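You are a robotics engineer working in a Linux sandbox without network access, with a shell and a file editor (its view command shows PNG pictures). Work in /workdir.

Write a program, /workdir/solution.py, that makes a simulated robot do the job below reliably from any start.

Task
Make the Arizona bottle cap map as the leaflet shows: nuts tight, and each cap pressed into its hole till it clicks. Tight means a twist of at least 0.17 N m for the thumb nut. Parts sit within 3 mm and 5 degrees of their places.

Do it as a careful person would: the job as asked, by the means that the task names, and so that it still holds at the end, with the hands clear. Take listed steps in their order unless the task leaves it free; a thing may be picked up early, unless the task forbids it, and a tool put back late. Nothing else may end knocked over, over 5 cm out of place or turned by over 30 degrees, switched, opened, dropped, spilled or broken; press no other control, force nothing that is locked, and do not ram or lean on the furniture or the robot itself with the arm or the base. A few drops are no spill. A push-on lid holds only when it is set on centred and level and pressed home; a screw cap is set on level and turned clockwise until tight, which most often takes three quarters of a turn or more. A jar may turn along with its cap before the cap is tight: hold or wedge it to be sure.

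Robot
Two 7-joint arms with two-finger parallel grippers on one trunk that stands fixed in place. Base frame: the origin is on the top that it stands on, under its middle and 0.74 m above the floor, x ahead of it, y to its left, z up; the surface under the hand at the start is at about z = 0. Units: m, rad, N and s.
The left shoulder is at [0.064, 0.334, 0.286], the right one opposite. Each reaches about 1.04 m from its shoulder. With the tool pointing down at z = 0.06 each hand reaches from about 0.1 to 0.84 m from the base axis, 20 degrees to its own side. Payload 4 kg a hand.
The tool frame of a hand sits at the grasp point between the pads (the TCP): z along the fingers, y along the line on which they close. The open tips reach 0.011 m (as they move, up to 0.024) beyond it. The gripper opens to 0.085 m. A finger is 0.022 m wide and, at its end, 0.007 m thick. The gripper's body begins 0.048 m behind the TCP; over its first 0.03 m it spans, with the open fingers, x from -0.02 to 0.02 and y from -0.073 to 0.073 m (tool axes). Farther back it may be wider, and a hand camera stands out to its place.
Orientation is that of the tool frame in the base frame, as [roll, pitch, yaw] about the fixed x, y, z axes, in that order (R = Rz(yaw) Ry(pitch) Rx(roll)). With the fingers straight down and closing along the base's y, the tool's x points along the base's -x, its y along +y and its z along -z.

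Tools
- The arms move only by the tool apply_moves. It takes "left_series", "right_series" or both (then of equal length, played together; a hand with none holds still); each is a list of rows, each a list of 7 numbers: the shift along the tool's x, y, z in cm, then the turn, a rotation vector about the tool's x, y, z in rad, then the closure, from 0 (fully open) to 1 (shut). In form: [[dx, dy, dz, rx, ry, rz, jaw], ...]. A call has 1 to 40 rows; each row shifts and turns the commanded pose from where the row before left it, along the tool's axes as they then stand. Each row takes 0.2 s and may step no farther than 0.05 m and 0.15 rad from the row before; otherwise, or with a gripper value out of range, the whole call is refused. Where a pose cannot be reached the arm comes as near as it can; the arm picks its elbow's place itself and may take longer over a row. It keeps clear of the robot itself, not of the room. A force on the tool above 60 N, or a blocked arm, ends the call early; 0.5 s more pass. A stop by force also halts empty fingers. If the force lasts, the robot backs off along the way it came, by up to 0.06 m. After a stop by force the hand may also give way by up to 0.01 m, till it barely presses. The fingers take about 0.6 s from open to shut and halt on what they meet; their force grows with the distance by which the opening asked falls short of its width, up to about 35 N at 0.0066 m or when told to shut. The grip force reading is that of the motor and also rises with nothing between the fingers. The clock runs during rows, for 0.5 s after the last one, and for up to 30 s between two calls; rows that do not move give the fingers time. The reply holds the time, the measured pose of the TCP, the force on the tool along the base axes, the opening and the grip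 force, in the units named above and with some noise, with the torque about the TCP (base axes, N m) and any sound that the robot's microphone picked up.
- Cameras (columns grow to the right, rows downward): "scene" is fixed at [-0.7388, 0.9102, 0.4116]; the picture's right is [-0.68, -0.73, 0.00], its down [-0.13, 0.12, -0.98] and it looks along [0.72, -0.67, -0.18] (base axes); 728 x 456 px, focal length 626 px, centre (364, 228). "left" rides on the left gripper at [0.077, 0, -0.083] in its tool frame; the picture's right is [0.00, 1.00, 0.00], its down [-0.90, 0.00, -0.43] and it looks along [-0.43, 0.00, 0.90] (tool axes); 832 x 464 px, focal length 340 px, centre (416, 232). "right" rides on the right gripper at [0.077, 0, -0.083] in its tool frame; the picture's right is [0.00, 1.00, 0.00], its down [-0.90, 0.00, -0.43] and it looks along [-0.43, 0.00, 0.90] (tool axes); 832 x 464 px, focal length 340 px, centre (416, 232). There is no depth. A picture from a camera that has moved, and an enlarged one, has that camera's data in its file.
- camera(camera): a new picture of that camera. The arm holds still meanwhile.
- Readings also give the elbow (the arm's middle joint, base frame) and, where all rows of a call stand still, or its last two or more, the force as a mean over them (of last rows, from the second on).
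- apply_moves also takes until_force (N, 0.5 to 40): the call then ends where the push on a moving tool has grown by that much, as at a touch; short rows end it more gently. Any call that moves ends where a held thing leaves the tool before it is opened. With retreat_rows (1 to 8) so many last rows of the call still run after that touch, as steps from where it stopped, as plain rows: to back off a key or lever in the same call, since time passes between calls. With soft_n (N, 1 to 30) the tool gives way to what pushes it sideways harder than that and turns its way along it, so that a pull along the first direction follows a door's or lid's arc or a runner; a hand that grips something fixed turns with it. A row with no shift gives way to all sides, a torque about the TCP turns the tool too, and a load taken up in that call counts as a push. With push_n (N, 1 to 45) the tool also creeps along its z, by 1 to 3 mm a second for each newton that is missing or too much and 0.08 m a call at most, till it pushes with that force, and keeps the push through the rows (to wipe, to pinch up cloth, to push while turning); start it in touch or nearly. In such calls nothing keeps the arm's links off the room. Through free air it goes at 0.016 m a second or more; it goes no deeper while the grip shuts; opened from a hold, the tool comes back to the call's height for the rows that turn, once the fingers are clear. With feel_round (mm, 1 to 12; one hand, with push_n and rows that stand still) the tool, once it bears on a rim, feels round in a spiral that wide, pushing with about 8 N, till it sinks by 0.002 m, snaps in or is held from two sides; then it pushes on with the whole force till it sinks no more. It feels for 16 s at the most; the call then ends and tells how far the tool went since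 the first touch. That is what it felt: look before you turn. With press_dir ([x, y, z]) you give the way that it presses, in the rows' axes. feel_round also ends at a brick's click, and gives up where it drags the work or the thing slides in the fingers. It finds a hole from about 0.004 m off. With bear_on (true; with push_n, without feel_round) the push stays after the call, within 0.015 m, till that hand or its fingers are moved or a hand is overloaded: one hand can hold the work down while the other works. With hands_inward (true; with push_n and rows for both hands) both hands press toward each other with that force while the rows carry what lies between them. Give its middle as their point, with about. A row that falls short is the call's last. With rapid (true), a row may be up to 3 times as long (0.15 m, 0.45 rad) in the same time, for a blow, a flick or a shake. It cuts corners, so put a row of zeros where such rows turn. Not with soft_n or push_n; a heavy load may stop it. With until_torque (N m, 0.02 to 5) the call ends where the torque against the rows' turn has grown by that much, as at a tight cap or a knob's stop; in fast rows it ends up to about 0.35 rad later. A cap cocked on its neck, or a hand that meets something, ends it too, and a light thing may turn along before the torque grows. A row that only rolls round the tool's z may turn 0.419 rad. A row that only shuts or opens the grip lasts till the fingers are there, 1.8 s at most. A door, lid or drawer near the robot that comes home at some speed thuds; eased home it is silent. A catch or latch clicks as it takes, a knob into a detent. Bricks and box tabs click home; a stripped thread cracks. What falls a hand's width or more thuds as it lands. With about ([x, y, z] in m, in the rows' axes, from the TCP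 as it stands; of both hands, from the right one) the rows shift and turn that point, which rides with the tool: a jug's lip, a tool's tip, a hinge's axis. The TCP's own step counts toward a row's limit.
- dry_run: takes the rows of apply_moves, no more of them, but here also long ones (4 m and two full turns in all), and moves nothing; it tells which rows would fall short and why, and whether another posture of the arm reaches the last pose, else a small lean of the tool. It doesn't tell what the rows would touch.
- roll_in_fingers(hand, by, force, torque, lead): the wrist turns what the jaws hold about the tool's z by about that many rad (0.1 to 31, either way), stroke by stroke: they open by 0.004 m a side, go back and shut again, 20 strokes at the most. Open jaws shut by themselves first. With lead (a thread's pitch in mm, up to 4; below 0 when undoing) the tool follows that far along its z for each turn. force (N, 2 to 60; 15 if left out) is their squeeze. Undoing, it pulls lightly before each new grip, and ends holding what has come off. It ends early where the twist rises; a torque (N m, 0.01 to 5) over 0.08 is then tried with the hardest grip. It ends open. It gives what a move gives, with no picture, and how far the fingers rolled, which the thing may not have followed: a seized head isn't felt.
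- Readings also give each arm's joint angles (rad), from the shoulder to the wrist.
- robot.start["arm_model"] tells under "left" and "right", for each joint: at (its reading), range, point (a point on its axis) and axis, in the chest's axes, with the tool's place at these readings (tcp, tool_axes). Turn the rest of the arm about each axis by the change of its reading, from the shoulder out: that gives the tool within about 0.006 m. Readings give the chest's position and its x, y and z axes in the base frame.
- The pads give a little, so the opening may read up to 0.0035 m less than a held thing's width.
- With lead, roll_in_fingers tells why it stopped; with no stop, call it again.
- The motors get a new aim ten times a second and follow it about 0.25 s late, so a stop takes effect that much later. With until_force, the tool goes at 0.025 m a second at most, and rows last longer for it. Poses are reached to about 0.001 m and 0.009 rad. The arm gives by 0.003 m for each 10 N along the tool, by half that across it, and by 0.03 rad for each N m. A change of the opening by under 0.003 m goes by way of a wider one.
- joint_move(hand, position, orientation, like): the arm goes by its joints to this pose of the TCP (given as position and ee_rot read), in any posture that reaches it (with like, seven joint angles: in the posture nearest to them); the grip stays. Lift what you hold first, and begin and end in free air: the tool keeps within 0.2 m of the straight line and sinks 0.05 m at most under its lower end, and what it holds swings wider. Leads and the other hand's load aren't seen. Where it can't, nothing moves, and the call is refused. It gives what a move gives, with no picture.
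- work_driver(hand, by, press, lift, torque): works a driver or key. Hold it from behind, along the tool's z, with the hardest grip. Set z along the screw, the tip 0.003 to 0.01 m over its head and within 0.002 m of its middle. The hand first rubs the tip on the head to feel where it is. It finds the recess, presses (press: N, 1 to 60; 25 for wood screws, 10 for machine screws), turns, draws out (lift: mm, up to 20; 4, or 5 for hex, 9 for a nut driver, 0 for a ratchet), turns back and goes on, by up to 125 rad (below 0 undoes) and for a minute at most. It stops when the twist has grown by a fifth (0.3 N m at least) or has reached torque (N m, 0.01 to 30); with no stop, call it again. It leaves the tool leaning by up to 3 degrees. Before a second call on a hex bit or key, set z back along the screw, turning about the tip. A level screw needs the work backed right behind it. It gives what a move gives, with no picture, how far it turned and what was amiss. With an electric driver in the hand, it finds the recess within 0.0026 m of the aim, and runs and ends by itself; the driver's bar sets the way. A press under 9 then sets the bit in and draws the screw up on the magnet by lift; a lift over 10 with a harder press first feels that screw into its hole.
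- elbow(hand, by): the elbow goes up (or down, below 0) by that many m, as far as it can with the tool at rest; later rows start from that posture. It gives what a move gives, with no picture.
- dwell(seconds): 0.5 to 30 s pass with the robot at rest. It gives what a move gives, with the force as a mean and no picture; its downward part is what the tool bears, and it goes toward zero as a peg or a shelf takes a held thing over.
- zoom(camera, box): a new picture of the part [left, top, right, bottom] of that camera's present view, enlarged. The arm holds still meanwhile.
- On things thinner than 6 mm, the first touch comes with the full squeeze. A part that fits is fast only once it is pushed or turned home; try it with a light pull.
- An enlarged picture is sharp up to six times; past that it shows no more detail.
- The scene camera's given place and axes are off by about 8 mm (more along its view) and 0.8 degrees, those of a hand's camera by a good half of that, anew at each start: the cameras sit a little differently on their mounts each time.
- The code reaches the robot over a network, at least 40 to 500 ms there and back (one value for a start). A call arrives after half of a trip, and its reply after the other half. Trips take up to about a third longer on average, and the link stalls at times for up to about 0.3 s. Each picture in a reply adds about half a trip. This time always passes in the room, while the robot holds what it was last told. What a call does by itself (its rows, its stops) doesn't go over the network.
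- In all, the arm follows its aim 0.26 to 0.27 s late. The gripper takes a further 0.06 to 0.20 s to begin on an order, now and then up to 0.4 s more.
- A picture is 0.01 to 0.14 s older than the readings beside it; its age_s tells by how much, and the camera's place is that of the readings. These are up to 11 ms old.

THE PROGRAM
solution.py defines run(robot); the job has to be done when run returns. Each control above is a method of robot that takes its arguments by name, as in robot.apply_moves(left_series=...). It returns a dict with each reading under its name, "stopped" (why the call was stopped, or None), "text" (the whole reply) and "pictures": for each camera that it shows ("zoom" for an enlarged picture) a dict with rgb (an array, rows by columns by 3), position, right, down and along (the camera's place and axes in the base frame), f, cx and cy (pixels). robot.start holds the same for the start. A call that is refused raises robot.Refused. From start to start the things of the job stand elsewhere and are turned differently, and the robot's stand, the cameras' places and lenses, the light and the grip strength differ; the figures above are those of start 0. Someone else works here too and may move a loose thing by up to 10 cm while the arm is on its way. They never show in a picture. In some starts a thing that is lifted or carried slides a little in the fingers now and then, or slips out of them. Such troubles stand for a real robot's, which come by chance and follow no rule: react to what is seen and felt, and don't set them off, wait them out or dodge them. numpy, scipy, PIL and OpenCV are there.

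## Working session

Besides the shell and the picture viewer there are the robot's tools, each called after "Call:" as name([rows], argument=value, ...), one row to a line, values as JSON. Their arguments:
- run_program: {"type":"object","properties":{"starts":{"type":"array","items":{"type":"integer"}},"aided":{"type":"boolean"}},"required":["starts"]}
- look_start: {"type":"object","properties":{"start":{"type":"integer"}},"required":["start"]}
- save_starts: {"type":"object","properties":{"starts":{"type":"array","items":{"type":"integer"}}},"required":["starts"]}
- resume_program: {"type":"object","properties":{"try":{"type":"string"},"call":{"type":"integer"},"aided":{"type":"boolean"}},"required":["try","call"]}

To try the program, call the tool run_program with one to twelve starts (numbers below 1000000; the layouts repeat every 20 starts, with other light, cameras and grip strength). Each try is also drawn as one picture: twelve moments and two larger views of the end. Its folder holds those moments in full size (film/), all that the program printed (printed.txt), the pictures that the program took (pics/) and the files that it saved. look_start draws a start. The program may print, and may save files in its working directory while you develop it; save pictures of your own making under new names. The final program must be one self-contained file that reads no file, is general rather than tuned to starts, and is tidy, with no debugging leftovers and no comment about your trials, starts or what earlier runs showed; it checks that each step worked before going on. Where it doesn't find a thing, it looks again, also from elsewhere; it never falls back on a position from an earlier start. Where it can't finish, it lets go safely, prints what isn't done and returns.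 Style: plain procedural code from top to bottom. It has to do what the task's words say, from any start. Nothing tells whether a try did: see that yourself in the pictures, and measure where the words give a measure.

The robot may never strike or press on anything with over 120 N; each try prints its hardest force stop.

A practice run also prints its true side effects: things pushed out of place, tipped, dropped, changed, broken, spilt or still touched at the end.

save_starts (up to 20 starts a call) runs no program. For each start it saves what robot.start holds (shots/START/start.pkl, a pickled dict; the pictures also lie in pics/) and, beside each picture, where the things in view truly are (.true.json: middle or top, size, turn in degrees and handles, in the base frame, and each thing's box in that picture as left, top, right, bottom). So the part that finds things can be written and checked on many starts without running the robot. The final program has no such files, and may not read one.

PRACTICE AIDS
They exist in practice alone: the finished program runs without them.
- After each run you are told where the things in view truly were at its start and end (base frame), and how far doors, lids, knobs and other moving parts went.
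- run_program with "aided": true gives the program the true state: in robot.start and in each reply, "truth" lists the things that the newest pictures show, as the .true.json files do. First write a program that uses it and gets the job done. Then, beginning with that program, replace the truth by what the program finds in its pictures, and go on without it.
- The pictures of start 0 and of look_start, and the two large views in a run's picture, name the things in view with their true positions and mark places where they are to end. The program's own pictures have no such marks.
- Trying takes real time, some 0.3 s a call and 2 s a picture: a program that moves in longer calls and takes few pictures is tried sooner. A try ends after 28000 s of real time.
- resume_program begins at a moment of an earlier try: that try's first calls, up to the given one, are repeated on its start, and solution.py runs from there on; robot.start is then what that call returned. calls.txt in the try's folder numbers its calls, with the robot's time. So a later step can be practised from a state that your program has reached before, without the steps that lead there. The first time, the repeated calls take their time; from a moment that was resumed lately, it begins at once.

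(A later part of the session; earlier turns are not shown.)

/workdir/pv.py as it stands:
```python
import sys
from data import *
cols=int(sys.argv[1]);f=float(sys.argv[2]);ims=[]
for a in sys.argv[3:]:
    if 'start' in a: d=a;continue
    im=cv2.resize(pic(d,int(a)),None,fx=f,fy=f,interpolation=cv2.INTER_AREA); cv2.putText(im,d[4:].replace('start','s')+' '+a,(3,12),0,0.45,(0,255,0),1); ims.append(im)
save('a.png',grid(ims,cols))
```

```bash
cd /workdir; for s in 0 1; do echo == $s; sed "s/[{}':,]//g; s/tip //g; s/ Fz / F/g; s/ w / w/g; s/ g / g/g; s/|W[^|]*//" runs/028_start$s/exp.txt; done
```

```text
== 0
0      h 0 w30 0.4 w43.4 g0 F0.1|C -0.0 w30.3 g0 F2.3|L 11.5 w30.3 g0 F0.5
1      h 0 w28 1.9 w43.5 g0 F0.0|C 2.8 w27.6 g0 F1.7|L 10.7 w28.3 g0 F0.2
2      h 0 w27 2.3 w43.7 g0 F-0.6|C 2.0 w26.8 g4 F3.4|L 4.9 w27.4 g0 F-0.2
3      h 0 w26 1.1 w43.6 g0 F-0.2|C 1.6 w28.2 g10 F6.2|L 5.6 w25.8 g0 F-0.1
4      h 0 w25 1.6 w42.9 g0 F-0.1|C 2.2 w28.1 g10 F5.7|L 6.7 w24.3 g0 F0.2
5      h 0 w23.5 2.4 w43.4 g0 F0.3|C 2.9 w26.1 g11 F5.2|L 6.1 w22.7 g0 F1.0
6      h 0 w20 1.1 w43.0 g0 F-0.7|C 5.1 w22.4 g7 F13.1|L 6.0 w19.6 g0 F0.5
7      h 0 w0 1.6 w42.9 g0 F-0.1|C 5.9 w0.1 g25 F14.0|L 6.2 w0.1 g29 F0.6
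8      h 1 w30 2.9 w42.9 g0 F0.0|C 1.1 w29.7 g0 F-0.2|L 12.4 w29.7 g0 F-0.3
9      h 1 w28 2.4 w42.6 g0 F-0.5|C 1.1 w29.1 g3 F0.9|L 3.7 w28.1 g0 F-0.4
10      h 1 w27 2.2 w43.1 g0 F-0.6|C 1.1 w28.3 g3 F3.1|L 4.3 w26.6 g0 F0.2
11      h 1 w26 2.9 w42.6 g0 F0.2|C 2.1 w28.1 g5 F1.6|L 6.2 w26.3 g0 F0.7
12 HELD h 1 w25 1.9 w42.7 g0 F0.1|C 2.2 w26.7 g4 F3.5|L 12.4 w25.6 g2 F-0.1|H 12.2 w25.6 g2 F-0.1|pic 235
13      h 1 w23.5 2.9 w42.7 g0 F0.0|C 2.4 w27.3 g17 F4.5|L 9.3 w24.6 g0 F-0.3
14      h 1 w20 3.1 w43.0 g0 F0.1|C 5.7 w18.9 g3 F12.9|L 6.1 w20.3 g0 F0.1
15      h 1 w0 3.3 w43.4 g0 F0.0|C 5.6 w0.0 g26 F11.3|L 6.0 w0.0 g26 F-0.2
16      h 1.7 w30 3.6 w43.0 g0 F0.4|C 2.0 w30.3 g0 F1.0|L 13.1 w30.3 g0 F0.1
17      h 1.7 w28 3.5 w43.3 g0 F0.4|C 1.7 w28.2 g0 F0.6|L 14.6 w28.2 g0 F0.1
18      h 1.7 w27 3.1 w43.2 g0 F0.0|C 1.8 w27.8 g1 F2.5|L 13.1 w27.2 g0 F-0.2
19      h 1.7 w26 3.3 w43.1 g0 F0.6|C 6.4 w26.1 g0 F0.8|L 13.7 w26.1 g0 F0.0
20      h 1.7 w25 3.8 w43.5 g0 F0.5|C 3.9 w25.3 g0 F4.6|L 12.0 w25.3 g0 F-0.5
21      h 1.7 w23.5 3.5 w43.4 g0 F-0.3|C 4.5 w24.7 g4 F6.2|L 6.5 w23.2 g0 F-0.1
22      h 1.7 w20 3.7 w43.1 g0 F-0.8|C 5.8 w18.1 g1 F11.1|L 8.4 w19.4 g0 F-0.2
23      h 1.7 w0 4.1 w43.7 g0 F0.0|C 5.9 w0.1 g25 F9.8|L 8.0 w0.1 g28 F-0.5
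24      h 2.4 w30 4.4 w43.6 g0 F0.2|C 2.8 w30.5 g0 F-0.1|L 15.0 w30.5 g0 F0.1
25      h 2.4 w28 4.6 w43.4 g0 F0.2|C 2.6 w27.5 g0 F0.3|L 14.3 w27.5 g0 F0.4
26      h 2.4 w27 3.4 w43.8 g0 F0.4|C 2.5 w27.4 g29 F0.8|L 14.0 w27.4 g0 F-0.6
27      h 2.4 w26 4.4 w43.2 g0 F-0.5|C 2.7 w26.2 g1 F0.3|L 13.9 w26.2 g0 F-0.1
28 HELD h 2.4 w25 4.9 w43.5 g0 F0.4|C 3.1 w27.2 g6 F0.0|L 13.3 w27.2 g5 F0.0|H 12.9 w27.2 g5 F-0.3|pic 469
29      h 2.4 w23.5 3.9 w42.6 g0 F0.4|C 5.3 w22.3 g22 F13.6|L 13.7 w23.6 g0 F-0.1
30      h 2.4 w20 4.2 w42.7 g0 F0.1|C 5.6 w20.0 g1 F9.1|L 10.4 w20.0 g0 F0.1
31      h 2.4 w0 4.1 w43.0 g0 F-0.3|C 5.9 w0.0 g25 F9.8|L 7.1 w0.0 g26 F-0.4
32      h 3.1 w30 6.0 w43.6 g0 F-0.3|C 4.0 w29.3 g0 F0.2|L 15.8 w29.3 g0 F0.6
33      h 3.1 w28 5.5 w43.8 g0 F0.4|C 3.4 w27.7 g0 F0.3|L 14.5 w27.7 g0 F0.3
34      h 3.1 w27 5.3 w43.8 g0 F0.1|C 3.2 w27.5 g0 F-0.6|L 14.3 w27.5 g0 F0.4
35      h 3.1 w26 4.3 w43.4 g0 F-0.4|C 4.0 w25.7 g0 F3.6|L 14.2 w25.7 g0 F0.7
36      h 3.1 w25 4.1 w43.7 g0 F-0.2|C 2.7 w27.0 g6 F1.8|L 5.7 w24.6 g0 F-0.1
37      h 3.1 w23.5 5.0 w43.5 g0 F0.4|C 2.9 w27.2 g13 F0.8|L 8.2 w22.5 g0 F0.1
38      h 3.1 w20 4.7 w43.5 g0 F-0.4|C 5.6 w19.1 g3 F11.1|L 6.5 w20.4 g0 F1.0
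39      h 3.1 w0 4.2 w43.7 g0 F0.2|C 5.8 w0.1 g26 F5.0|L 6.4 w0.1 g26 F0.1
40      h 3.8 w30 4.8 w43.5 g0 F0.0|C 3.4 w29.4 g0 F0.4|L 16.7 w29.4 g0 F0.2
41      h 3.8 w28 5.7 w43.5 g0 F0.0|C 3.9 w27.6 g0 F-0.5|L 15.8 w27.6 g0 F-0.4
42      h 3.8 w27 5.9 w43.7 g0 F0.1|C 4.0 w27.0 g0 F1.0|L 16.9 w27.0 g0 F-0.3
43      h 3.8 w26 5.2 w42.9 g0 F-1.0|C 3.8 w26.0 g1 F1.1|L 15.1 w25.3 g0 F-0.8
44      h 3.8 w25 6.3 w43.1 g0 F1.0|C 4.5 w25.2 g1 F2.7|L 14.6 w24.9 g0 F0.1
45      h 3.8 w23.5 4.5 w42.8 g0 F0.6|C 5.3 w23.7 g0 F4.6|L 13.0 w23.7 g0 F-0.3
46      h 3.8 w20 5.0 w42.8 g0 F-0.6|C 5.8 w19.7 g0 F6.7|L 13.1 w19.7 g0 F-0.3
47      h 3.8 w0 5.1 w42.6 g0 F-0.8|C 5.8 w0.0 g25 F8.0|L 7.0 w0.0 g27 F-0.6
48      h 4.5 w30 6.7 w43.2 g0 F0.1|C 5.1 w30.0 g0 F-0.3|L 15.4 w30.0 g0 F0.6
49      h 4.5 w28 6.4 w43.3 g0 F-0.5|C 4.3 w28.0 g0 F0.1|L 16.2 w28.0 g0 F-0.2
50      h 4.5 w27 6.6 w43.3 g0 F-0.3|C 4.7 w27.1 g0 F0.2|L 16.4 w27.1 g0 F-0.1
51      h 4.5 w26 6.4 w43.2 g0 F1.4|C 4.4 w26.2 g0 F0.2|L 17.1 w26.2 g0 F0.4
52      h 4.5 w25 6.2 w43.3 g0 F-0.7|C 4.0 w25.3 g0 F0.0|L 16.0 w25.3 g0 F-0.4
53      h 4.5 w23.5 5.8 w43.4 g0 F0.5|C 4.8 w24.1 g2 F1.6|L 15.6 w23.1 g0 F0.3
54      h 4.5 w20 6.2 w43.2 g0 F0.6|C 5.8 w20.1 g0 F4.6|L 15.0 w20.6 g0 F0.4
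55      h 4.5 w0 6.3 w43.3 g0 F0.0|C 5.9 w0.0 g25 F5.5|L 6.1 w0.0 g28 F0.2
== 1
0      h 0 w30.5 press 3 pre 35 2.3 w43.3 g0 F-0.6|P 0.2 w35.7 g0 F0.5|C 0.1 w30.3 g1 F1.1|L 11.5 w30.3 g0 F-0.3
1      h 0 w29 press 3 pre 35 2.1 w43.2 g0 F-0.5|P -0.2 w35.7 g0 F0.1|C -0.1 w29.7 g0 F1.4|L 11.2 w29.7 g0 F-0.2
2      h 0 w27 press 3 pre 35 0.9 w43.4 g0 F-0.2|P 0.1 w35.8 g0 F0.8|C 1.1 w29.4 g8 F2.2|L 6.7 w26.6 g0 F-0.2
3      h 0 w24 press 3 pre 35 2.2 w43.2 g0 F0.1|P -0.1 w35.1 g0 F0.7|C 1.3 w27.1 g15 F6.0|L 6.8 w24.6 g0 F0.7
4      h 0 w0 press 3 pre 35 2.4 w43.3 g0 F-0.4|P -0.0 w35.1 g0 F0.2|C 5.9 w0.1 g22 F5.1|L 7.1 w0.1 g23 F-0.6
5      h 0 w30.5 press 3 pre 32.5 1.7 w43.5 g0 F-0.2|P 0.1 w32.4 g0 F-0.1|C -0.1 w30.8 g0 F0.9|L 12.0 w30.8 g0 F0.2
6      h 0 w29 press 3 pre 32.5 0.7 w43.7 g0 F-0.6|P -0.1 w32.6 g0 F0.3|C 0.4 w29.4 g1 F2.1|L 11.0 w29.0 g0 F0.2
7      h 0 w27 press 3 pre 32.5 1.2 w43.8 g0 F0.2|P -0.2 w32.8 g0 F-0.5|C 0.8 w29.0 g5 F3.1|L 2.6 w26.9 g0 F0.7
8      h 0 w24 press 3 pre 32.5 1.0 w42.8 g0 F0.4|P -0.0 w32.6 g0 F0.2|C 2.2 w26.9 g10 F7.7|L 5.1 w23.0 g1 F-0.4
9      h 0 w0 press 3 pre 32.5 2.9 w43.1 g0 F-0.7|P -0.1 w32.5 g0 F0.7|C 6.0 w0.0 g21 F1.9|L 8.9 w0.0 g24 F0.1
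10      h 0 w30.5 press 10 pre 35 1.9 w43.6 g0 F0.0|P 0.1 w35.5 g0 F0.0|C 0.0 w30.6 g1 F1.2|L 12.1 w30.6 g0 F0.9
11      h 0 w29 press 10 pre 35 2.3 w43.0 g0 F-0.2|P -0.1 w34.7 g0 F0.2|C 0.2 w29.7 g2 F1.9|L 11.8 w28.8 g0 F0.2
12      h 0 w27 press 10 pre 35 0.9 w42.7 g0 F-0.2|P -0.0 w34.7 g0 F-0.1|C 1.4 w28.3 g4 F4.9|L 4.8 w26.6 g0 F0.1
13      h 0 w24 press 10 pre 35 1.5 w42.7 g0 F-0.4|P -0.2 w34.9 g0 F0.5|C 1.3 w27.9 g17 F5.9|L 6.5 w26.7 g0 F-1.5
14      h 0 w0 press 10 pre 35 1.8 w42.7 g0 F1.5|P 0.0 w35.0 g0 F1.2|C 2.8 w27.3 g32 F9.4|L 6.4 w0.0 g26 F-0.4
15      h 0 w30.5 press 10 pre 32.5 1.1 w43.8 g0 F0.3|P 0.0 w32.9 g0 F0.3|C 0.0 w30.8 g0 F-0.3|L 11.5 w30.8 g0 F0.5
16      h 0 w29 press 10 pre 32.5 2.3 w43.0 g0 F0.3|P -0.1 w32.6 g0 F0.9|C 0.6 w29.6 g1 F3.0|L 11.3 w28.8 g0 F-0.8
17      h 0 w27 press 10 pre 32.5 2.4 w42.7 g0 F-0.4|P 0.2 w32.8 g0 F1.0|C 1.2 w28.6 g4 F4.1|L 5.2 w26.8 g0 F0.2
18      h 0 w24 press 10 pre 32.5 1.3 w42.6 g0 F-0.4|P 0.3 w32.8 g0 F0.1|C 1.7 w27.0 g12 F7.9|L 7.9 w26.5 g0 F-0.6
19      h 0 w0 press 10 pre 32.5 2.5 w43.6 g0 F0.3|P -0.0 w32.3 g0 F0.8|C 5.7 w0.0 g22 F16.5|L 5.9 w0.0 g22 F3.3
20      h 0 w30.5 press 25 pre 35 1.8 w42.8 g0 F0.1|P -0.3 w34.6 g0 F1.4|C -0.3 w30.9 g0 F2.2|L 11.8 w30.9 g0 F0.4
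21      h 0 w29 press 25 pre 35 1.6 w42.7 g0 F-0.1|P 0.0 w34.8 g0 F1.7|C 0.2 w29.7 g1 F2.2|L 11.1 w28.6 g0 F0.2
22      h 0 w27 press 25 pre 35 1.3 w42.8 g0 F-0.2|P 0.0 w34.9 g1 F1.0|C 1.0 w28.8 g6 F4.8|L 4.4 w27.0 g0 F-0.5
23      h 0 w24 press 25 pre 35 1.8 w42.8 g0 F0.1|P -0.1 w34.7 g1 F1.7|C 1.0 w27.8 g15 F5.3|L 6.9 w27.4 g0 F0.1
24      h 0 w0 press 25 pre 35 2.4 w43.5 g0 F0.8|P 0.4 w40.0 g1 F-0.3|C 2.1 w27.9 g27 F9.0|L 8.5 w0.0 g23 F0.0
25      h 0 w30.5 press 25 pre 32.5 1.1 w43.6 g0 F-0.6|P -0.1 w32.5 g0 F1.9|C -0.1 w30.4 g0 F0.9|L 12.2 w30.4 g0 F-0.3
26      h 0 w29 press 25 pre 32.5 2.0 w43.5 g0 F0.6|P 0.1 w32.4 g0 F1.2|C -0.2 w30.2 g1 F2.1|L 12.0 w29.7 g0 F0.7
27      h 0 w27 press 25 pre 32.5 0.8 w43.8 g0 F0.5|P 0.0 w32.2 g0 F2.0|C 0.4 w28.2 g3 F2.3|L 5.3 w40.7 g0 F0.0
28      h 0 w24 press 25 pre 32.5 2.4 w42.9 g0 F0.6|P -0.3 w32.4 g0 F8.6|C 0.4 w28.7 g18 F11.0|L 7.2 w26.6 g1 F0.8
29      h 0 w0 press 25 pre 32.5 1.5 w43.4 g0 F-0.9|P -0.1 w32.0 g0 F0.7|C 5.9 w0.0 g22 F5.5|L 8.5 w0.0 g24 F-0.2
30      h 0 w30.5 press 38 pre 35 0.7 w43.5 g0 F0.0|P -0.1 w33.5 g0 F3.0|C -0.1 w31.0 g1 F3.2|L 11.5 w30.8 g0 F0.2
31      h 0 w29 press 38 pre 35 0.6 w42.7 g0 F0.0|P -0.1 w34.0 g1 F3.5|C -0.1 w29.4 g2 F4.3|L 10.6 w28.9 g0 F-0.4
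32      h 0 w27 press 38 pre 35 2.6 w42.7 g0 F-0.9|P -0.1 w34.0 g0 F3.3|C 0.8 w29.0 g8 F5.4|L 3.3 w27.2 g0 F-0.4
33      h 0 w24 press 38 pre 35 1.5 w43.4 g0 F-0.2|P -0.2 w33.9 g0 F3.1|C 1.6 w27.3 g14 F9.3|L 5.7 w22.7 g0 F0.3
34      h 0 w0 press 38 pre 35 0.9 w43.4 g0 F0.4|P -0.2 w34.5 g0 F3.3|C 1.6 w28.0 g29 F9.0|L 7.4 w0.0 g26 F0.3
35      h 0 w30.5 press 38 pre 32.5 0.9 w42.7 g0 F0.5|P -0.1 w32.1 g0 F3.0|C -0.1 w30.9 g0 F2.7|L 12.1 w30.9 g0 F-0.1
36      h 0 w29 press 38 pre 32.5 2.0 w42.8 g0 F0.6|P -0.0 w32.3 g0 F0.5|C -0.1 w29.3 g0 F0.8|L 12.0 w29.3 g0 F0.6
37      h 0 w27 press 38 pre 32.5 1.5 w43.2 g0 F-0.3|P -0.2 w31.7 g0 F3.1|C 0.8 w29.2 g9 F7.3|L 5.1 w27.8 g0 F0.0
38      h 0 w24 press 38 pre 32.5 1.9 w43.9 g0 F0.7|P 0.0 w31.8 g0 F2.3|C 1.0 w28.2 g17 F5.9|L 7.7 w27.0 g0 F-1.0
39      h 0 w0 press 38 pre 32.5 0.5 w43.0 g0 F0.3|P -0.1 w32.1 g0 F0.4|C 5.7 w0.0 g22 F16.3|L 6.2 w0.0 g24 F0.5
```

```bash
cd /workdir; for s in 2 3; do echo == $s; sed "s/[{}':,]//g; s/tip //g; s/ Fz / F/g; s/ w / w/g; s/ g / g/g; s/|W[^|]*//; s/ [0-9.-]* w4[0-9.]* g0 F[0-9.-]*|/ /; s/|L [0-9.]* w[0-9.]* g[0-9]* F[0-9.-]*$//" runs/028_start$s/exp.txt | paste - - ; done; grep -h "above 60\|force on" runs/028_start*/moves.txt | cut -c1-250; python3 pv.py 2 0.9 028_start0 235 469
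```

```text
== 2
0      h 0 w29 lean 12 C 2.2 w29.8 g0 F-0.1	1      h 0 w26.5 lean 12 C 3.2 w28.0 g2 F4.2
2      h 0 w24 lean 12 C 4.4 w26.1 g6 F4.1	3      h 0 w0 lean 12 C 7.3 w0.0 g13 F12.3
4      h 1 w29 lean 12 C 3.7 w29.2 g0 F1.4	5      h 1 w26.5 lean 12 C 3.3 w27.0 g2 F1.3
6      h 1 w24 lean 12 C 4.7 w26.0 g7 F3.1	7      h 1 w0 lean 12 C 7.4 w0.2 g13 F9.7
8      h 2 w29 lean 12 C 4.2 w28.7 g0 F-0.6	9      h 2 w26.5 lean 12 C 4.4 w26.9 g0 F-0.8
10      h 2 w24 lean 12 C 5.4 w25.4 g3 F4.8	11      h 2 w0 lean 12 C 7.4 w0.0 g13 F7.2
12      h 3 w29 lean 12 C 5.1 w29.7 g0 F0.1	13      h 3 w26.5 lean 12 C 4.7 w26.2 g0 F-0.5
14      h 3 w24 lean 12 C 6.3 w23.7 g3 F2.7	15      h 3 w0 lean 12 C 7.5 w0.1 g13 F5.1
16      h 0 w29 lean 30 C 2.6 w28.5 g0 F0.1	17      h 0 w26.5 lean 30 C 3.0 w28.2 g5 F2.2
18 HELD h 0 w24 lean 30 C 4.1 w27.3 g8 F3.8|L 13.1 w26.0 g6 F0.3|H 13.0 w26.0 g6 F-0.8|pic 328	19      h 0 w0 lean 30 C 4.4 w26.6 g23 F6.8
20      h 1 w29 lean 30 C 3.2 w28.8 g0 F-0.1	21      h 1 w26.5 lean 30 C 4.6 w26.7 g0 F0.4
22 HELD h 1 w24 lean 30 C 4.7 w26.2 g7 F3.4|L 12.7 w26.1 g6 F0.4|H 12.6 w26.1 g7 F0.0|pic 387	23      h 1 w0 lean 30 C 8.2 w24.3 g0 F9.6
24      h 2 w29 lean 30 C 4.2 w29.0 g0 F-0.2	25      h 2 w26.5 lean 30 C 5.2 w27.0 g0 F0.0
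26 HELD h 2 w24 lean 30 C 4.5 w26.9 g8 F2.0|L 15.1 w26.1 g7 F-0.5|H 14.8 w26.1 g7 F0.3|pic 447	27      h 2 w0 lean 30 C 5.3 w26.0 g22 F4.1
28      h 3 w29 lean 30 C 5.4 w29.2 g0 F0.1	29      h 3 w26.5 lean 30 C 4.7 w26.5 g1 F-0.1
30 HELD h 3 w24 lean 30 C 5.2 w25.9 g6 F0.8|L 16.4 w25.9 g5 F0.8|H 16.2 w25.9 g5 F0.4|pic 507	31      h 3 w0 lean 30 C 7.8 w0.0 g14 F8.6
32      h 0 w29 lean 50 C -0.1 w29.3 g0 F-0.7	33      h 0 w26.5 lean 50 C 1.0 w27.6 g3 F2.8
34      h 0 w24 lean 50 C 1.5 w27.5 g12 F3.8	35      h 0 w0 lean 50 C 2.2 w26.7 g23 F7.8
36      h 1 w29 lean 50 C 1.2 w29.3 g0 F0.9	37      h 1 w26.5 lean 50 C 1.6 w27.8 g1 F0.5
38      h 1 w24 lean 50 C 2.0 w26.9 g10 F3.4	39      h 1 w0 lean 50 C 3.1 w25.9 g23 F7.0
40      h 2 w29 lean 50 C 2.5 w28.7 g0 F0.0	41      h 2 w26.5 lean 50 C 1.9 w27.5 g0 F0.3
42      h 2 w24 lean 50 C 2.0 w26.7 g9 F3.0	43      h 2 w0 lean 50 C 3.4 w25.9 g23 F2.9
44      h 3 w29 lean 50 C 2.5 w29.0 g0 F0.2	45      h 3 w26.5 lean 50 C 2.9 w26.8 g0 F-0.2
46      h 3 w24 lean 50 C 3.4 w25.5 g4 F-0.3	47      h 3 w0 lean 50 C 5.6 w0.0 g13 F6.8
== 3
0      h 0.3 w28 off 7 C 1.1 w28.6 g1 F0.9	1 HELD h 0.3 w25.5 off 7 C 1.1 w27.7 g6 F4.0|L 3.3 w26.6 g2 F-0.1|H 3.5 w26.6 g2 F0.2|pic 118
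2      h 0.3 w22 off 7 C 2.9 w27.1 g19 F6.7	3      h 0.3 w0 off 7 C 5.8 w0.0 g23 F13.7
4      h 1.5 w28 off 7 C 1.8 w27.8 g0 F1.0	5      h 1.5 w25.5 off 7 C 3.0 w26.0 g5 F3.2
6      h 1.5 w22 off 7 C 4.4 w24.1 g7 F9.4	7      h 1.5 w0 off 7 C 5.7 w0.0 g22 F11.1
8      h 2.7 w28 off 7 C 2.8 w28.0 g0 F-0.1	9      h 2.7 w25.5 off 7 C 3.9 w26.2 g1 F4.6
10      h 2.7 w22 off 7 C 4.7 w24.1 g7 F8.2	11      h 2.7 w0 off 7 C 5.6 w0.0 g23 F8.8
12      h 0.3 w28 off 10 C 1.1 w27.5 g1 F1.1	13      h 0.3 w25.5 off 10 C 1.9 w27.9 g5 F4.0
14      h 0.3 w22 off 10 C 4.6 w23.6 g4 F11.4	15      h 0.3 w0 off 10 C 5.6 w0.0 g22 F15.1
16      h 1.5 w28 off 10 C 1.9 w28.0 g0 F-0.1	17 HELD h 1.5 w25.5 off 10 C 2.3 w27.7 g8 F4.0|L 12.7 w27.1 g6 F0.6|H 12.5 w27.1 g6 F-0.1|pic 320
18      h 1.5 w22 off 10 C 4.4 w23.6 g4 F6.3	19      h 1.5 w0 off 10 C 5.8 w0.0 g23 F11.5
20      h 2.7 w28 off 10 C 2.7 w27.6 g0 F0.4	21      h 2.7 w25.5 off 10 C 3.6 w26.0 g1 F4.8
22      h 2.7 w22 off 10 C 4.9 w23.9 g5 F6.3	23      h 2.7 w0 off 10 C 5.9 w0.0 g22 F9.0
24      h 0.3 w28 off 12 C 0.6 w28.2 g1 F0.7	25      h 0.3 w25.5 off 12 C 1.8 w27.2 g4 F3.6
26      h 0.3 w22 off 12 C 2.0 w24.9 g8 F6.2	27      h 0.3 w0 off 12 C 5.6 w0.3 g23 F13.0
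28      h 1.5 w28 off 12 C 2.4 w27.9 g0 F0.5	29      h 1.5 w25.5 off 12 C 6.2 w16.4 g0 F3.6
30 HELD h 1.5 w22 off 12 C 2.9 w26.5 g15 F2.1|L 11.9 w26.2 g14 F0.3|H 11.5 w26.2 g15 F-0.5|pic 492	31      h 1.5 w0 off 12 C 2.9 w26.1 g33 F4.8
32      h 2.7 w28 off 12 C 2.8 w27.5 g0 F0.0	33      h 2.7 w25.5 off 12 C 2.6 w26.7 g3 F0.9
34      h 2.7 w22 off 12 C 3.2 w25.9 g12 F2.8	35      h 2.7 w0 off 12 C 5.6 w0.0 g23 F8.9
36      h 2.5 w27 dip 3 C 2.5 w27.6 g0 F-0.2|D 1.3 w27.8 g1 F0.8	37 HELD h 2.5 w25.5 dip 3 C 3.3 w26.8 g3 F4.2|D 2.8 w27.2 g5 F0.5|L 15.0 w27.2 g4 F-0.9|H 14.9 w27.2 g5 F-0.8|pic 599
38      h 2.5 w23 dip 3 C 4.6 w23.5 g2 F6.0|D 5.0 w23.2 g1 F1.0	39      h 2.5 w0 dip 3 C 5.9 w0.0 g23 F6.6|D 6.1 w0.0 g23 F1.0
40      h 4 w27 dip 3 C 4.4 w26.9 g0 F0.4|D 1.4 w27.8 g2 F-0.2	41      h 4 w25.5 dip 3 C 4.6 w25.5 g0 F0.0|D 4.5 w25.5 g0 F0.6
42      h 4 w23 dip 3 C 5.2 w23.8 g1 F2.5|D 5.2 w23.8 g1 F0.9	43      h 4 w0 dip 3 C 6.0 w15.8 g0 F7.6|D 5.7 w0.0 g23 F1.8
44      h 2.5 w27 dip 10 C 1.6 w27.6 g1 F0.6|D 0.6 w28.3 g3 F1.9	45      h 2.5 w25.5 dip 10 C 3.8 w25.9 g1 F2.8|D 4.0 w25.7 g1 F1.6
46 HELD h 2.5 w23 dip 10 C 2.9 w27.2 g16 F0.5|D 3.0 w27.2 g15 F0.4|L 14.8 w27.2 g15 F0.3|H 14.7 w27.2 g16 F1.0|pic 742	47      h 2.5 w0 dip 10 C 5.8 w0.0 g23 F7.8|D 5.9 w0.0 g23 F1.4
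48      h 4 w27 dip 10 C 4.0 w26.7 g0 F0.1|D 1.4 w28.6 g4 F3.5	49      h 4 w25.5 dip 10 C 4.1 w25.0 g0 F-0.2|D 4.0 w25.0 g0 F1.4
50      h 4 w23 dip 10 C 5.4 w23.1 g1 F4.6|D 5.4 w23.1 g1 F2.8	51      h 4 w0 dip 10 C 5.9 w0.2 g23 F4.6|D 5.9 w0.2 g23 F1.3
76 180.8 a l 22 p [0.2757, 0.0473, 0.0436] F [-0.7, -0.3, 1.1] M [0.05, -0.02, -0.02] w 0.0298 g 10.0 j [0.92, 0.57, 0.01, 2.15, -0.02, 0.42, 1.72] stopped in row 18 (left hand): the force on the tool changed by as much as was asked; the commanded po
629 768.9 a l 1 p [0.2732, 0.0471, 0.0499] F [-0.2, -0.4, 5.0] M [0.0, 0.02, -0.02] w 0.0001 g 25.5 j [0.67, 0.59, -0.35, 2.14, 0.43, 0.48, 1.37] stopped in row 1 (left hand): the force on the tool passed its limit at 60 N (the readings are from afte
78 205.6 a l 22 p [0.3216, 0.1117, 0.0435] F [0.0, 0.1, 0.5] M [0.01, -0.01, 0.03] w 0.0314 g 18.0 j [0.67, 0.56, -0.02, 2.2, 0.03, 0.39, -0.2] stopped in row 19 (left hand): the force on the tool changed by as much as was asked; the commanded pose n
88 218.0 a l 17 p [0.3222, 0.1123, 0.0432] F [0.1, 0.0, 0.5] M [0.0, 0.01, -0.01] w 0.0357 g 0.0 j [0.67, 0.56, -0.03, 2.2, 0.03, 0.39, -0.2] stopped in row 3 (left hand): the force on the tool changed by as much as was asked; the commanded pose now 
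101 234.8 a l 17 p [0.3224, 0.113, 0.0428] F [-0.5, 0.2, 0.1] M [-0.03, -0.04, -0.02] w 0.0357 g 0.0 j [0.72, 0.55, 0.04, 2.2, -0.06, 0.39, -0.4] stopped in row 3 (left hand): the force on the tool changed by as much as was asked; the commanded pose 
114 251.7 a l 16 p [0.3208, 0.1132, 0.043] F [-0.6, -0.2, 0.8] M [0.01, 0.02, 0.0] w 0.0358 g 0.0 j [0.65, 0.55, -0.05, 2.2, 0.06, 0.38, -0.15] stopped in row 3 (left hand): the force on the tool changed by as much as was asked; the commanded pose no
127 268.3 a l 17 p [0.3217, 0.1137, 0.0429] F [0.0, -0.4, 0.7] M [0.02, -0.01, -0.03] w 0.0351 g 0.4 j [0.61, 0.56, -0.1, 2.2, 0.13, 0.39, -0.01] stopped in row 4 (left hand): the force on the tool changed by as much as was asked; the commanded pose 
140 285.2 a l 17 p [0.3225, 0.1136, 0.043] F [-0.4, 0.1, 0.2] M [0.0, -0.03, 0.0] w 0.0351 g 0.0 j [0.69, 0.56, 0.0, 2.2, -0.01, 0.39, -0.3] stopped in row 3 (left hand): the force on the tool changed by as much as was asked; the commanded pose now l
141 286.8 a l 1 p [0.324, 0.112, 0.05] F [1.9, 0.9, 5.1] M [0.01, -0.01, 0.0] w 0.0001 g 21.8 j [0.69, 0.54, 0.01, 2.19, -0.0, 0.41, -0.3] stopped in row 1 (left hand): the force on the tool passed its limit at 60 N (the readings are from after the s
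153 301.6 a l 16 p [0.3221, 0.1145, 0.0434] F [-0.3, -0.4, -0.1] M [0.0, -0.01, 0.0] w 0.0324 g 0.0 j [0.7, 0.55, 0.02, 2.2, -0.04, 0.39, -0.36] stopped in row 3 (left hand): the force on the tool changed by as much as was asked; the commanded pose n
166 319.4 a l 16 p [0.3215, 0.114, 0.0432] F [-0.6, -0.2, 0.3] M [-0.01, -0.01, -0.04] w 0.0326 g 0.0 j [0.63, 0.56, -0.08, 2.2, 0.11, 0.39, -0.07] stopped in row 4 (left hand): the force on the tool changed by as much as was asked; the commanded pos
179 335.9 a l 16 p [0.3223, 0.1149, 0.0431] F [-0.1, 0.1, -0.5] M [-0.05, -0.03, -0.05] w 0.0328 g 0.1 j [0.62, 0.56, -0.08, 2.2, 0.11, 0.39, -0.08] stopped in row 2 (left hand): the force on the tool changed by as much as was asked; the commanded po
192 352.3 a l 16 p [0.3212, 0.1153, 0.0433] F [-1.1, 0.2, 0.2] M [-0.01, -0.01, -0.01] w 0.0326 g 0.2 j [0.7, 0.55, 0.03, 2.2, -0.04, 0.39, -0.38] stopped in row 3 (left hand): the force on the tool changed by as much as was asked; the commanded pose
205 369.6 a l 18 p [0.3219, 0.1153, 0.0432] F [-0.2, 0.4, 0.7] M [0.04, 0.02, -0.02] w 0.0325 g 0.0 j [0.68, 0.55, -0.0, 2.21, 0.01, 0.38, -0.29] stopped in row 5 (left hand): the force on the tool changed by as much as was asked; the commanded pose 
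206 371.1 a l 1 p [0.3224, 0.1147, 0.0501] F [0.2, -0.8, 1.9] M [0.01, 0.02, 0.01] w 0.0000 g 21.4 j [0.67, 0.53, -0.01, 2.2, 0.01, 0.4, -0.28] stopped in row 1 (left hand): the force on the tool passed its limit at 60 N (the readings are from after 
217 385.8 a l 17 p [0.3232, 0.1162, 0.0431] F [-0.3, -0.5, 0.0] M [0.0, 0.0, -0.02] w 0.0355 g 0.3 j [0.59, 0.56, -0.11, 2.2, 0.15, 0.39, -0.01] stopped in row 6 (left hand): the force on the tool changed by as much as was asked; the commanded pose n
230 403.2 a l 17 p [0.3228, 0.1152, 0.043] F [-0.7, -0.5, 0.2] M [-0.02, -0.06, -0.01] w 0.0347 g 0.0 j [0.64, 0.56, -0.05, 2.2, 0.07, 0.39, -0.18] stopped in row 7 (left hand): the force on the tool changed by as much as was asked; the commanded pos
243 420.5 a l 16 p [0.3227, 0.1164, 0.0431] F [-1.3, 0.7, -0.1] M [0.04, -0.01, 0.04] w 0.0347 g 0.1 j [0.7, 0.55, 0.03, 2.21, -0.05, 0.38, -0.41] stopped in row 5 (left hand): the force on the tool changed by as much as was asked; the commanded pose
256 437.3 a l 16 p [0.3237, 0.117, 0.0429] F [0.0, -0.1, 0.5] M [0.02, -0.05, -0.01] w 0.0349 g 0.1 j [0.64, 0.56, -0.05, 2.2, 0.07, 0.39, -0.19] stopped in row 5 (left hand): the force on the tool changed by as much as was asked; the commanded pose 
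269 454.8 a l 17 p [0.3245, 0.1166, 0.0431] F [-0.7, 0.0, 1.2] M [-0.03, -0.02, -0.04] w 0.0350 g 0.0 j [0.58, 0.56, -0.12, 2.2, 0.16, 0.4, -0.0] stopped in row 6 (left hand): the force on the tool changed by as much as was asked; the commanded pose 
282 472.6 a l 16 p [0.3231, 0.117, 0.0433] F [-0.1, 0.2, 0.3] M [-0.03, 0.0, 0.0] w 0.0329 g 0.5 j [0.67, 0.55, -0.01, 2.2, 0.03, 0.39, -0.29] stopped in row 6 (left hand): the force on the tool changed by as much as was asked; the commanded pose now
295 490.4 a l 17 p [0.3246, 0.118, 0.0432] F [0.3, 0.2, 0.9] M [-0.02, 0.0, 0.01] w 0.0326 g 0.1 j [0.69, 0.55, 0.02, 2.21, -0.02, 0.38, -0.39] stopped in row 6 (left hand): the force on the tool changed by as much as was asked; the commanded pose no
306 505.8 a l 16 p [0.3239, 0.1181, 0.0435] F [-0.3, 0.4, 1.0] M [0.03, -0.01, 0.0] w 0.0328 g 0.1 j [0.61, 0.55, -0.09, 2.21, 0.12, 0.38, -0.1] stopped in row 6 (left hand): the force on the tool changed by as much as was asked; the commanded pose n
319 522.8 a l 16 p [0.3225, 0.1191, 0.0436] F [0.8, -1.2, 0.1] M [-0.04, -0.01, 0.03] w 0.0328 g 0.0 j [0.6, 0.56, -0.1, 2.21, 0.14, 0.39, -0.07] stopped in row 6 (left hand): the force on the tool changed by as much as was asked; the commanded pose 
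332 540.5 a l 17 p [0.3225, 0.1201, 0.0433] F [0.2, -0.5, 0.8] M [-0.02, 0.01, -0.01] w 0.0323 g 0.0 j [0.68, 0.55, 0.01, 2.21, -0.01, 0.38, -0.37] stopped in row 7 (left hand): the force on the tool changed by as much as was asked; the commanded pos
345 558.7 a l 17 p [0.3222, 0.1205, 0.0428] F [0.7, -0.7, 1.4] M [0.04, -0.02, 0.01] w 0.0346 g 0.4 j [0.66, 0.55, -0.01, 2.22, 0.01, 0.38, -0.32] stopped in row 12 (left hand): the force on the tool changed by as much as was asked; the commanded pos
358 578.2 a l 16 p [0.3222, 0.1206, 0.0431] F [-0.7, 0.3, 1.7] M [0.02, -0.03, 0.04] w 0.0348 g 0.1 j [0.58, 0.56, -0.12, 2.21, 0.16, 0.38, -0.03] stopped in row 12 (left hand): the force on the tool changed by as much as was asked; the commanded pos
371 596.9 a l 16 p [0.3211, 0.1207, 0.0431] F [0.2, 0.5, 1.0] M [-0.05, -0.01, 0.05] w 0.0349 g 0.6 j [0.63, 0.55, -0.06, 2.22, 0.1, 0.38, -0.17] stopped in row 12 (left hand): the force on the tool changed by as much as was asked; the commanded pose
384 615.7 a l 16 p [0.3211, 0.1199, 0.043] F [0.2, 0.4, 1.7] M [-0.05, -0.03, 0.02] w 0.0347 g 0.7 j [0.7, 0.55, 0.03, 2.22, -0.03, 0.37, -0.42] stopped in row 13 (left hand): the force on the tool changed by as much as was asked; the commanded pose 
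397 634.2 a l 17 p [0.3213, 0.1211, 0.0428] F [0.3, 0.3, -0.3] M [0.02, 0.0, 0.03] w 0.0400 g 0.6 j [0.63, 0.55, -0.05, 2.22, 0.07, 0.38, -0.23] stopped in row 11 (left hand): the force on the tool changed by as much as was asked; the commanded pose 
410 653.2 a l 16 p [0.3186, 0.1154, 0.0432] F [-1.2, -0.7, 1.9] M [0.05, -0.02, 0.03] w 0.0325 g 0.0 j [0.6, 0.56, -0.12, 2.21, 0.17, 0.39, -0.04] stopped in row 12 (left hand): the force on the tool changed by as much as was asked; the commanded pos
423 672.7 a l 17 p [0.318, 0.1159, 0.0434] F [-0.9, -0.7, 1.2] M [0.02, 0.0, 0.01] w 0.0324 g 0.1 j [0.66, 0.55, -0.04, 2.22, 0.05, 0.38, -0.28] stopped in row 14 (left hand): the force on the tool changed by as much as was asked; the commanded pose 
436 691.7 a l 16 p [0.317, 0.1163, 0.0434] F [0.5, 1.1, 2.0] M [-0.01, 0.0, 0.0] w 0.0322 g 0.0 j [0.7, 0.55, 0.02, 2.22, -0.02, 0.38, -0.43] stopped in row 12 (left hand): the force on the tool changed by as much as was asked; the commanded pose now
449 711.1 a l 17 p [0.3178, 0.1167, 0.043] F [-1.0, 0.8, 8.6] M [0.05, 0.07, -0.01] w 0.0324 g 0.0 j [0.62, 0.55, -0.09, 2.22, 0.12, 0.38, -0.15] stopped in row 14 (left hand): the force on the tool changed by as much as was asked; the commanded pose
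462 729.4 a l 16 p [0.3177, 0.1171, 0.0433] F [0.4, 0.3, 0.7] M [-0.07, -0.02, -0.02] w 0.0320 g 0.1 j [0.6, 0.55, -0.11, 2.21, 0.16, 0.38, -0.08] stopped in row 12 (left hand): the force on the tool changed by as much as was asked; the commanded pos
463 730.7 a l 1 p [0.3191, 0.1166, 0.05] F [-0.4, -0.3, 5.5] M [0.01, -0.01, 0.01] w 0.0000 g 21.7 j [0.59, 0.54, -0.12, 2.21, 0.15, 0.4, -0.07] stopped in row 1 (left hand): the force on the tool passed its limit at 60 N (the readings are from after
475 749.1 a l 16 p [0.3162, 0.1141, 0.0431] F [-0.3, 1.6, 3.0] M [0.01, 0.04, 0.04] w 0.0335 g 0.1 j [0.7, 0.55, -0.0, 2.22, 0.01, 0.38, -0.39] stopped in row 16 (left hand): the force on the tool changed by as much as was asked; the commanded pose n
488 768.6 a l 16 p [0.3163, 0.1133, 0.0431] F [-0.7, 0.1, 3.5] M [0.07, 0.01, 0.01] w 0.0340 g 0.8 j [0.69, 0.55, -0.01, 2.22, 0.01, 0.38, -0.38] stopped in row 16 (left hand): the force on the tool changed by as much as was asked; the commanded pose
501 789.2 a l 17 p [0.3168, 0.1134, 0.0431] F [0.7, 0.4, 3.3] M [-0.02, 0.04, -0.04] w 0.0340 g 0.1 j [0.61, 0.56, -0.11, 2.21, 0.16, 0.38, -0.08] stopped in row 17 (left hand): the force on the tool changed by as much as was asked; the commanded pos
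511 805.2 a l 16 p [0.3161, 0.1125, 0.043] F [-0.7, 0.8, 3.1] M [0.08, -0.01, 0.06] w 0.0339 g 0.0 j [0.63, 0.55, -0.09, 2.21, 0.12, 0.38, -0.17] stopped in row 16 (left hand): the force on the tool changed by as much as was asked; the commanded pose
524 824.9 a l 16 p [0.3159, 0.112, 0.0429] F [0.3, 0.3, 3.3] M [-0.07, 0.03, -0.01] w 0.0345 g 0.1 j [0.71, 0.55, 0.01, 2.21, -0.02, 0.38, -0.45] stopped in row 16 (left hand): the force on the tool changed by as much as was asked; the commanded pose
537 844.7 a l 16 p [0.3178, 0.1164, 0.0433] F [0.1, 0.4, 3.0] M [-0.03, 0.07, -0.05] w 0.0321 g 0.1 j [0.66, 0.55, -0.04, 2.22, 0.06, 0.38, -0.28] stopped in row 16 (left hand): the force on the tool changed by as much as was asked; the commanded pos
550 864.6 a l 17 p [0.318, 0.1176, 0.0433] F [0.5, 0.8, 0.5] M [0.04, 0.04, 0.02] w 0.0323 g 0.1 j [0.59, 0.55, -0.13, 2.22, 0.18, 0.38, -0.04] stopped in row 15 (left hand): the force on the tool changed by as much as was asked; the commanded pose n
560 881.2 a l 16 p [0.3176, 0.1175, 0.0432] F [-1.1, 0.4, 3.1] M [-0.04, 0.06, -0.02] w 0.0317 g 0.5 j [0.65, 0.55, -0.05, 2.22, 0.08, 0.38, -0.26] stopped in row 16 (left hand): the force on the tool changed by as much as was asked; the commanded po
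573 900.3 a l 16 p [0.3173, 0.1165, 0.0434] F [0.2, 0.4, 2.3] M [-0.01, -0.01, -0.02] w 0.0318 g 0.1 j [0.7, 0.55, 0.02, 2.22, -0.02, 0.38, -0.44] stopped in row 16 (left hand): the force on the tool changed by as much as was asked; the commanded pos
586 920.2 a l 16 p [0.3175, 0.1162, 0.0433] F [0.4, 0.7, 0.4] M [-0.02, 0.01, 0.01] w 0.0321 g 0.0 j [0.63, 0.55, -0.08, 2.22, 0.11, 0.38, -0.18] stopped in row 16 (left hand): the force on the tool changed by as much as was asked; the commanded pose
73 174.1 a l 22 p [0.3776, 0.0498, 0.0434] F [1.6, 0.4, 1.2] M [0.0, 0.0, -0.02] w 0.0311 g 12.9 j [0.7, 0.65, -0.03, 1.93, 0.03, 0.55, 0.57] stopped in row 18 (left hand): the force on the tool changed by as much as was asked; the commanded pose now
329 477.2 a l 6 p [0.3849, 0.0494, 0.0493] F [0.2, 0.0, 0.4] M [0.02, -0.01, -0.02] w 0.0260 g 5.0 j [-0.01, 0.74, -0.61, 2.28, 0.06, -0.12, 0.85] stopped in row 6 (left hand): the force on the tool changed by as much as was asked; the commanded pose
388 550.0 a l 5 p [0.3854, 0.0486, 0.0495] F [0.3, 0.6, 1.0] M [0.0, 0.01, -0.02] w 0.0256 g 6.7 j [-0.01, 0.74, -0.61, 2.28, 0.1, -0.13, 0.82] stopped in row 5 (left hand): the force on the tool changed by as much as was asked; the commanded pose no
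401 564.3 a l 1 p [0.3899, 0.0502, 0.0522] F [3.7, 2.7, 9.6] M [0.09, 0.18, -0.06] w 0.0243 g 0.1 j [-0.02, 0.74, -0.6, 2.28, 0.11, -0.13, 0.81] stopped in row 1 (left hand): the force on the tool passed its limit at 60 N (the readings are from after
448 623.7 a l 6 p [0.377, 0.0472, 0.0495] F [0.0, 0.2, 0.4] M [0.01, 0.0, -0.02] w 0.0261 g 6.8 j [0.02, 0.73, -0.59, 2.31, 0.12, -0.15, 0.77] stopped in row 6 (left hand): the force on the tool changed by as much as was asked; the commanded pose now
94 197.5 a l 22 p [0.3355, 0.1203, 0.0434] F [-0.7, 0.5, 0.8] M [0.0, 0.02, 0.01] w 0.0315 g 16.0 j [0.63, 0.56, -0.02, 2.18, 0.04, 0.4, -0.17] stopped in row 17 (left hand): the force on the tool changed by as much as was asked; the commanded pose n
119 226.4 a l 2 p [0.3286, 0.1227, 0.0462] F [-1.0, -0.9, 0.1] M [-0.01, 0.0, 0.02] w 0.0266 g 3.2 j [0.69, 0.55, 0.05, 2.2, -0.05, 0.4, -0.38] stopped in row 2 (left hand): the force on the tool changed by as much as was asked; the commanded pose no
321 445.6 a l 6 p [0.3241, 0.1197, 0.0468] F [0.0, -0.6, 0.7] M [0.02, -0.02, -0.01] w 0.0271 g 6.5 j [0.61, 0.55, -0.09, 2.2, 0.12, 0.4, -0.09] stopped in row 6 (left hand): the force on the tool changed by as much as was asked; the commanded pose n
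493 629.5 a l 5 p [0.3275, 0.1059, 0.0468] F [0.2, -0.4, 0.3] M [0.04, 0.01, -0.02] w 0.0262 g 14.9 j [0.68, 0.55, -0.01, 2.17, 0.01, 0.41, -0.37] stopped in row 5 (left hand): the force on the tool changed by as much as was asked; the commanded pose
579 719.1 a l 9 p [0.3384, 0.0973, 0.045] F [-0.2, -0.1, 0.8] M [-0.01, 0.04, 0.03] w 0.0278 g 0.8 j [0.58, 0.58, -0.14, 2.13, 0.18, 0.44, -0.04] stopped in row 4 (left hand): the force on the tool changed by as much as was asked; the commanded pose 
595 735.9 a l 9 p [0.3385, 0.0975, 0.0466] F [-1.0, 0.3, 0.5] M [-0.02, 0.02, -0.01] w 0.0272 g 4.8 j [0.64, 0.57, -0.06, 2.12, 0.07, 0.45, -0.26] stopped in row 3 (left hand): the force on the tool changed by as much as was asked; the commanded pose
600 745.1 a l 7 p [0.3387, 0.0972, 0.0466] F [0.0, -0.8, 1.2] M [0.01, 0.01, 0.02] w 0.0272 g 4.1 j [0.64, 0.57, -0.06, 2.12, 0.07, 0.44, -0.26] stopped in row 7 (left hand): the force on the tool changed by as much as was asked; the commanded pose n
614 759.3 a l 11 p [0.3393, 0.0959, 0.049] F [0.1, -0.5, 1.0] M [0.02, 0.0, -0.04] w 0.0232 g 0.6 j [0.7, 0.57, 0.0, 2.12, -0.01, 0.46, -0.45] stopped in row 3 (left hand): the force on the tool changed by as much as was asked; the commanded pose now
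630 776.3 a l 12 p [0.3398, 0.0948, 0.0502] F [-0.1, 0.2, 1.0] M [0.0, 0.0, 0.01] w 0.0000 g 23.2 j [0.62, 0.57, -0.1, 2.11, 0.11, 0.47, -0.18] stopped in row 3 (left hand): the force on the tool changed by as much as was asked; the commanded pose no
646 793.2 a l 9 p [0.3377, 0.0953, 0.0451] F [-0.4, 0.4, -0.2] M [0.04, -0.02, -0.02] w 0.0278 g 2.0 j [0.59, 0.58, -0.14, 2.12, 0.17, 0.45, -0.07] stopped in row 7 (left hand): the force on the tool changed by as much as was asked; the commanded pos
662 810.0 a l 9 p [0.3356, 0.0939, 0.0484] F [-0.2, -0.5, 0.6] M [0.03, -0.01, -0.02] w 0.0255 g 0.0 j [0.67, 0.57, -0.04, 2.12, 0.03, 0.45, -0.37] stopped in row 3 (left hand): the force on the tool changed by as much as was asked; the commanded pos
678 826.2 a l 10 p [0.3366, 0.093, 0.0492] F [-0.2, 0.9, 0.9] M [-0.02, -0.03, 0.0] w 0.0238 g 1.1 j [0.7, 0.57, -0.01, 2.12, 0.02, 0.46, -0.42] stopped in row 4 (left hand): the force on the tool changed by as much as was asked; the commanded pose n
693 841.8 a l 1 p [0.3363, 0.092, 0.0503] F [-2.8, -1.4, 7.6] M [-0.06, 0.14, 0.04] w 0.0158 g 0.0 j [0.61, 0.57, -0.13, 2.12, 0.15, 0.46, -0.11] stopped in row 1 (left hand): the force on the tool passed its limit at 60 N (the readings are from afte
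694 842.9 a l 11 p [0.3364, 0.0924, 0.0498] F [-1.7, -0.5, 1.8] M [-0.02, -0.01, 0.01] w 0.0000 g 23.2 j [0.62, 0.57, -0.13, 2.11, 0.16, 0.47, -0.11] stopped in row 2 (left hand): the force on the tool changed by as much as was asked; the commanded p
710 860.0 a l 8 p [0.3385, 0.0944, 0.0443] F [0.0, 0.4, 1.9] M [-0.01, 0.04, -0.02] w 0.0283 g 2.9 j [0.62, 0.58, -0.11, 2.12, 0.14, 0.44, -0.15] stopped in row 8 (left hand): the force on the tool changed by as much as was asked; the commanded pose 
726 877.9 a l 10 p [0.3369, 0.0958, 0.0479] F [-1.0, 0.1, 1.6] M [-0.01, -0.04, 0.0] w 0.0257 g 0.6 j [0.69, 0.57, -0.0, 2.13, 0.0, 0.45, -0.44] stopped in row 6 (left hand): the force on the tool changed by as much as was asked; the commanded pose n
738 891.9 a l 9 p [0.3359, 0.0946, 0.0468] F [0.7, 0.4, 0.4] M [0.02, 0.0, 0.05] w 0.0272 g 15.0 j [0.66, 0.57, -0.05, 2.12, 0.05, 0.45, -0.33] stopped in row 5 (left hand): the force on the tool changed by as much as was asked; the commanded pose no
743 900.8 a l 6 p [0.3368, 0.0955, 0.047] F [0.6, 0.1, 1.1] M [0.02, -0.02, 0.0] w 0.0272 g 15.0 j [0.66, 0.57, -0.05, 2.12, 0.06, 0.45, -0.33] stopped in row 6 (left hand): the force on the tool changed by as much as was asked; the commanded pose no
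757 915.8 a l 12 p [0.3368, 0.0937, 0.05] F [-0.5, -0.1, 1.4] M [0.0, 0.01, 0.0] w 0.0000 g 23.4 j [0.6, 0.57, -0.14, 2.12, 0.18, 0.46, -0.07] stopped in row 6 (left hand): the force on the tool changed by as much as was asked; the commanded pose now
773 933.6 a l 9 p [0.339, 0.0943, 0.0451] F [-0.2, 0.5, 3.5] M [0.03, 0.0, 0.01] w 0.0286 g 4.1 j [0.65, 0.58, -0.07, 2.12, 0.1, 0.45, -0.25] stopped in row 9 (left hand): the force on the tool changed by as much as was asked; the commanded pose now 
789 950.7 a l 9 p [0.3381, 0.0954, 0.0479] F [-0.1, 0.1, 1.4] M [0.02, -0.03, -0.01] w 0.0250 g 0.2 j [0.69, 0.57, -0.0, 2.12, -0.01, 0.46, -0.46] stopped in row 6 (left hand): the force on the tool changed by as much as was asked; the commanded pose
805 967.9 a l 10 p [0.3376, 0.0943, 0.0494] F [-0.2, -0.1, 2.8] M [0.0, -0.05, 0.04] w 0.0231 g 0.6 j [0.64, 0.57, -0.08, 2.11, 0.11, 0.46, -0.23] stopped in row 6 (left hand): the force on the tool changed by as much as was asked; the commanded pose
818 983.0 a l 11 p [0.3375, 0.0935, 0.05] F [0.5, -0.2, 1.3] M [0.01, 0.0, 0.0] w 0.0002 g 23.1 j [0.6, 0.57, -0.14, 2.12, 0.18, 0.46, -0.07] stopped in row 7 (left hand): the force on the tool changed by as much as was asked; the commanded pose now 
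```

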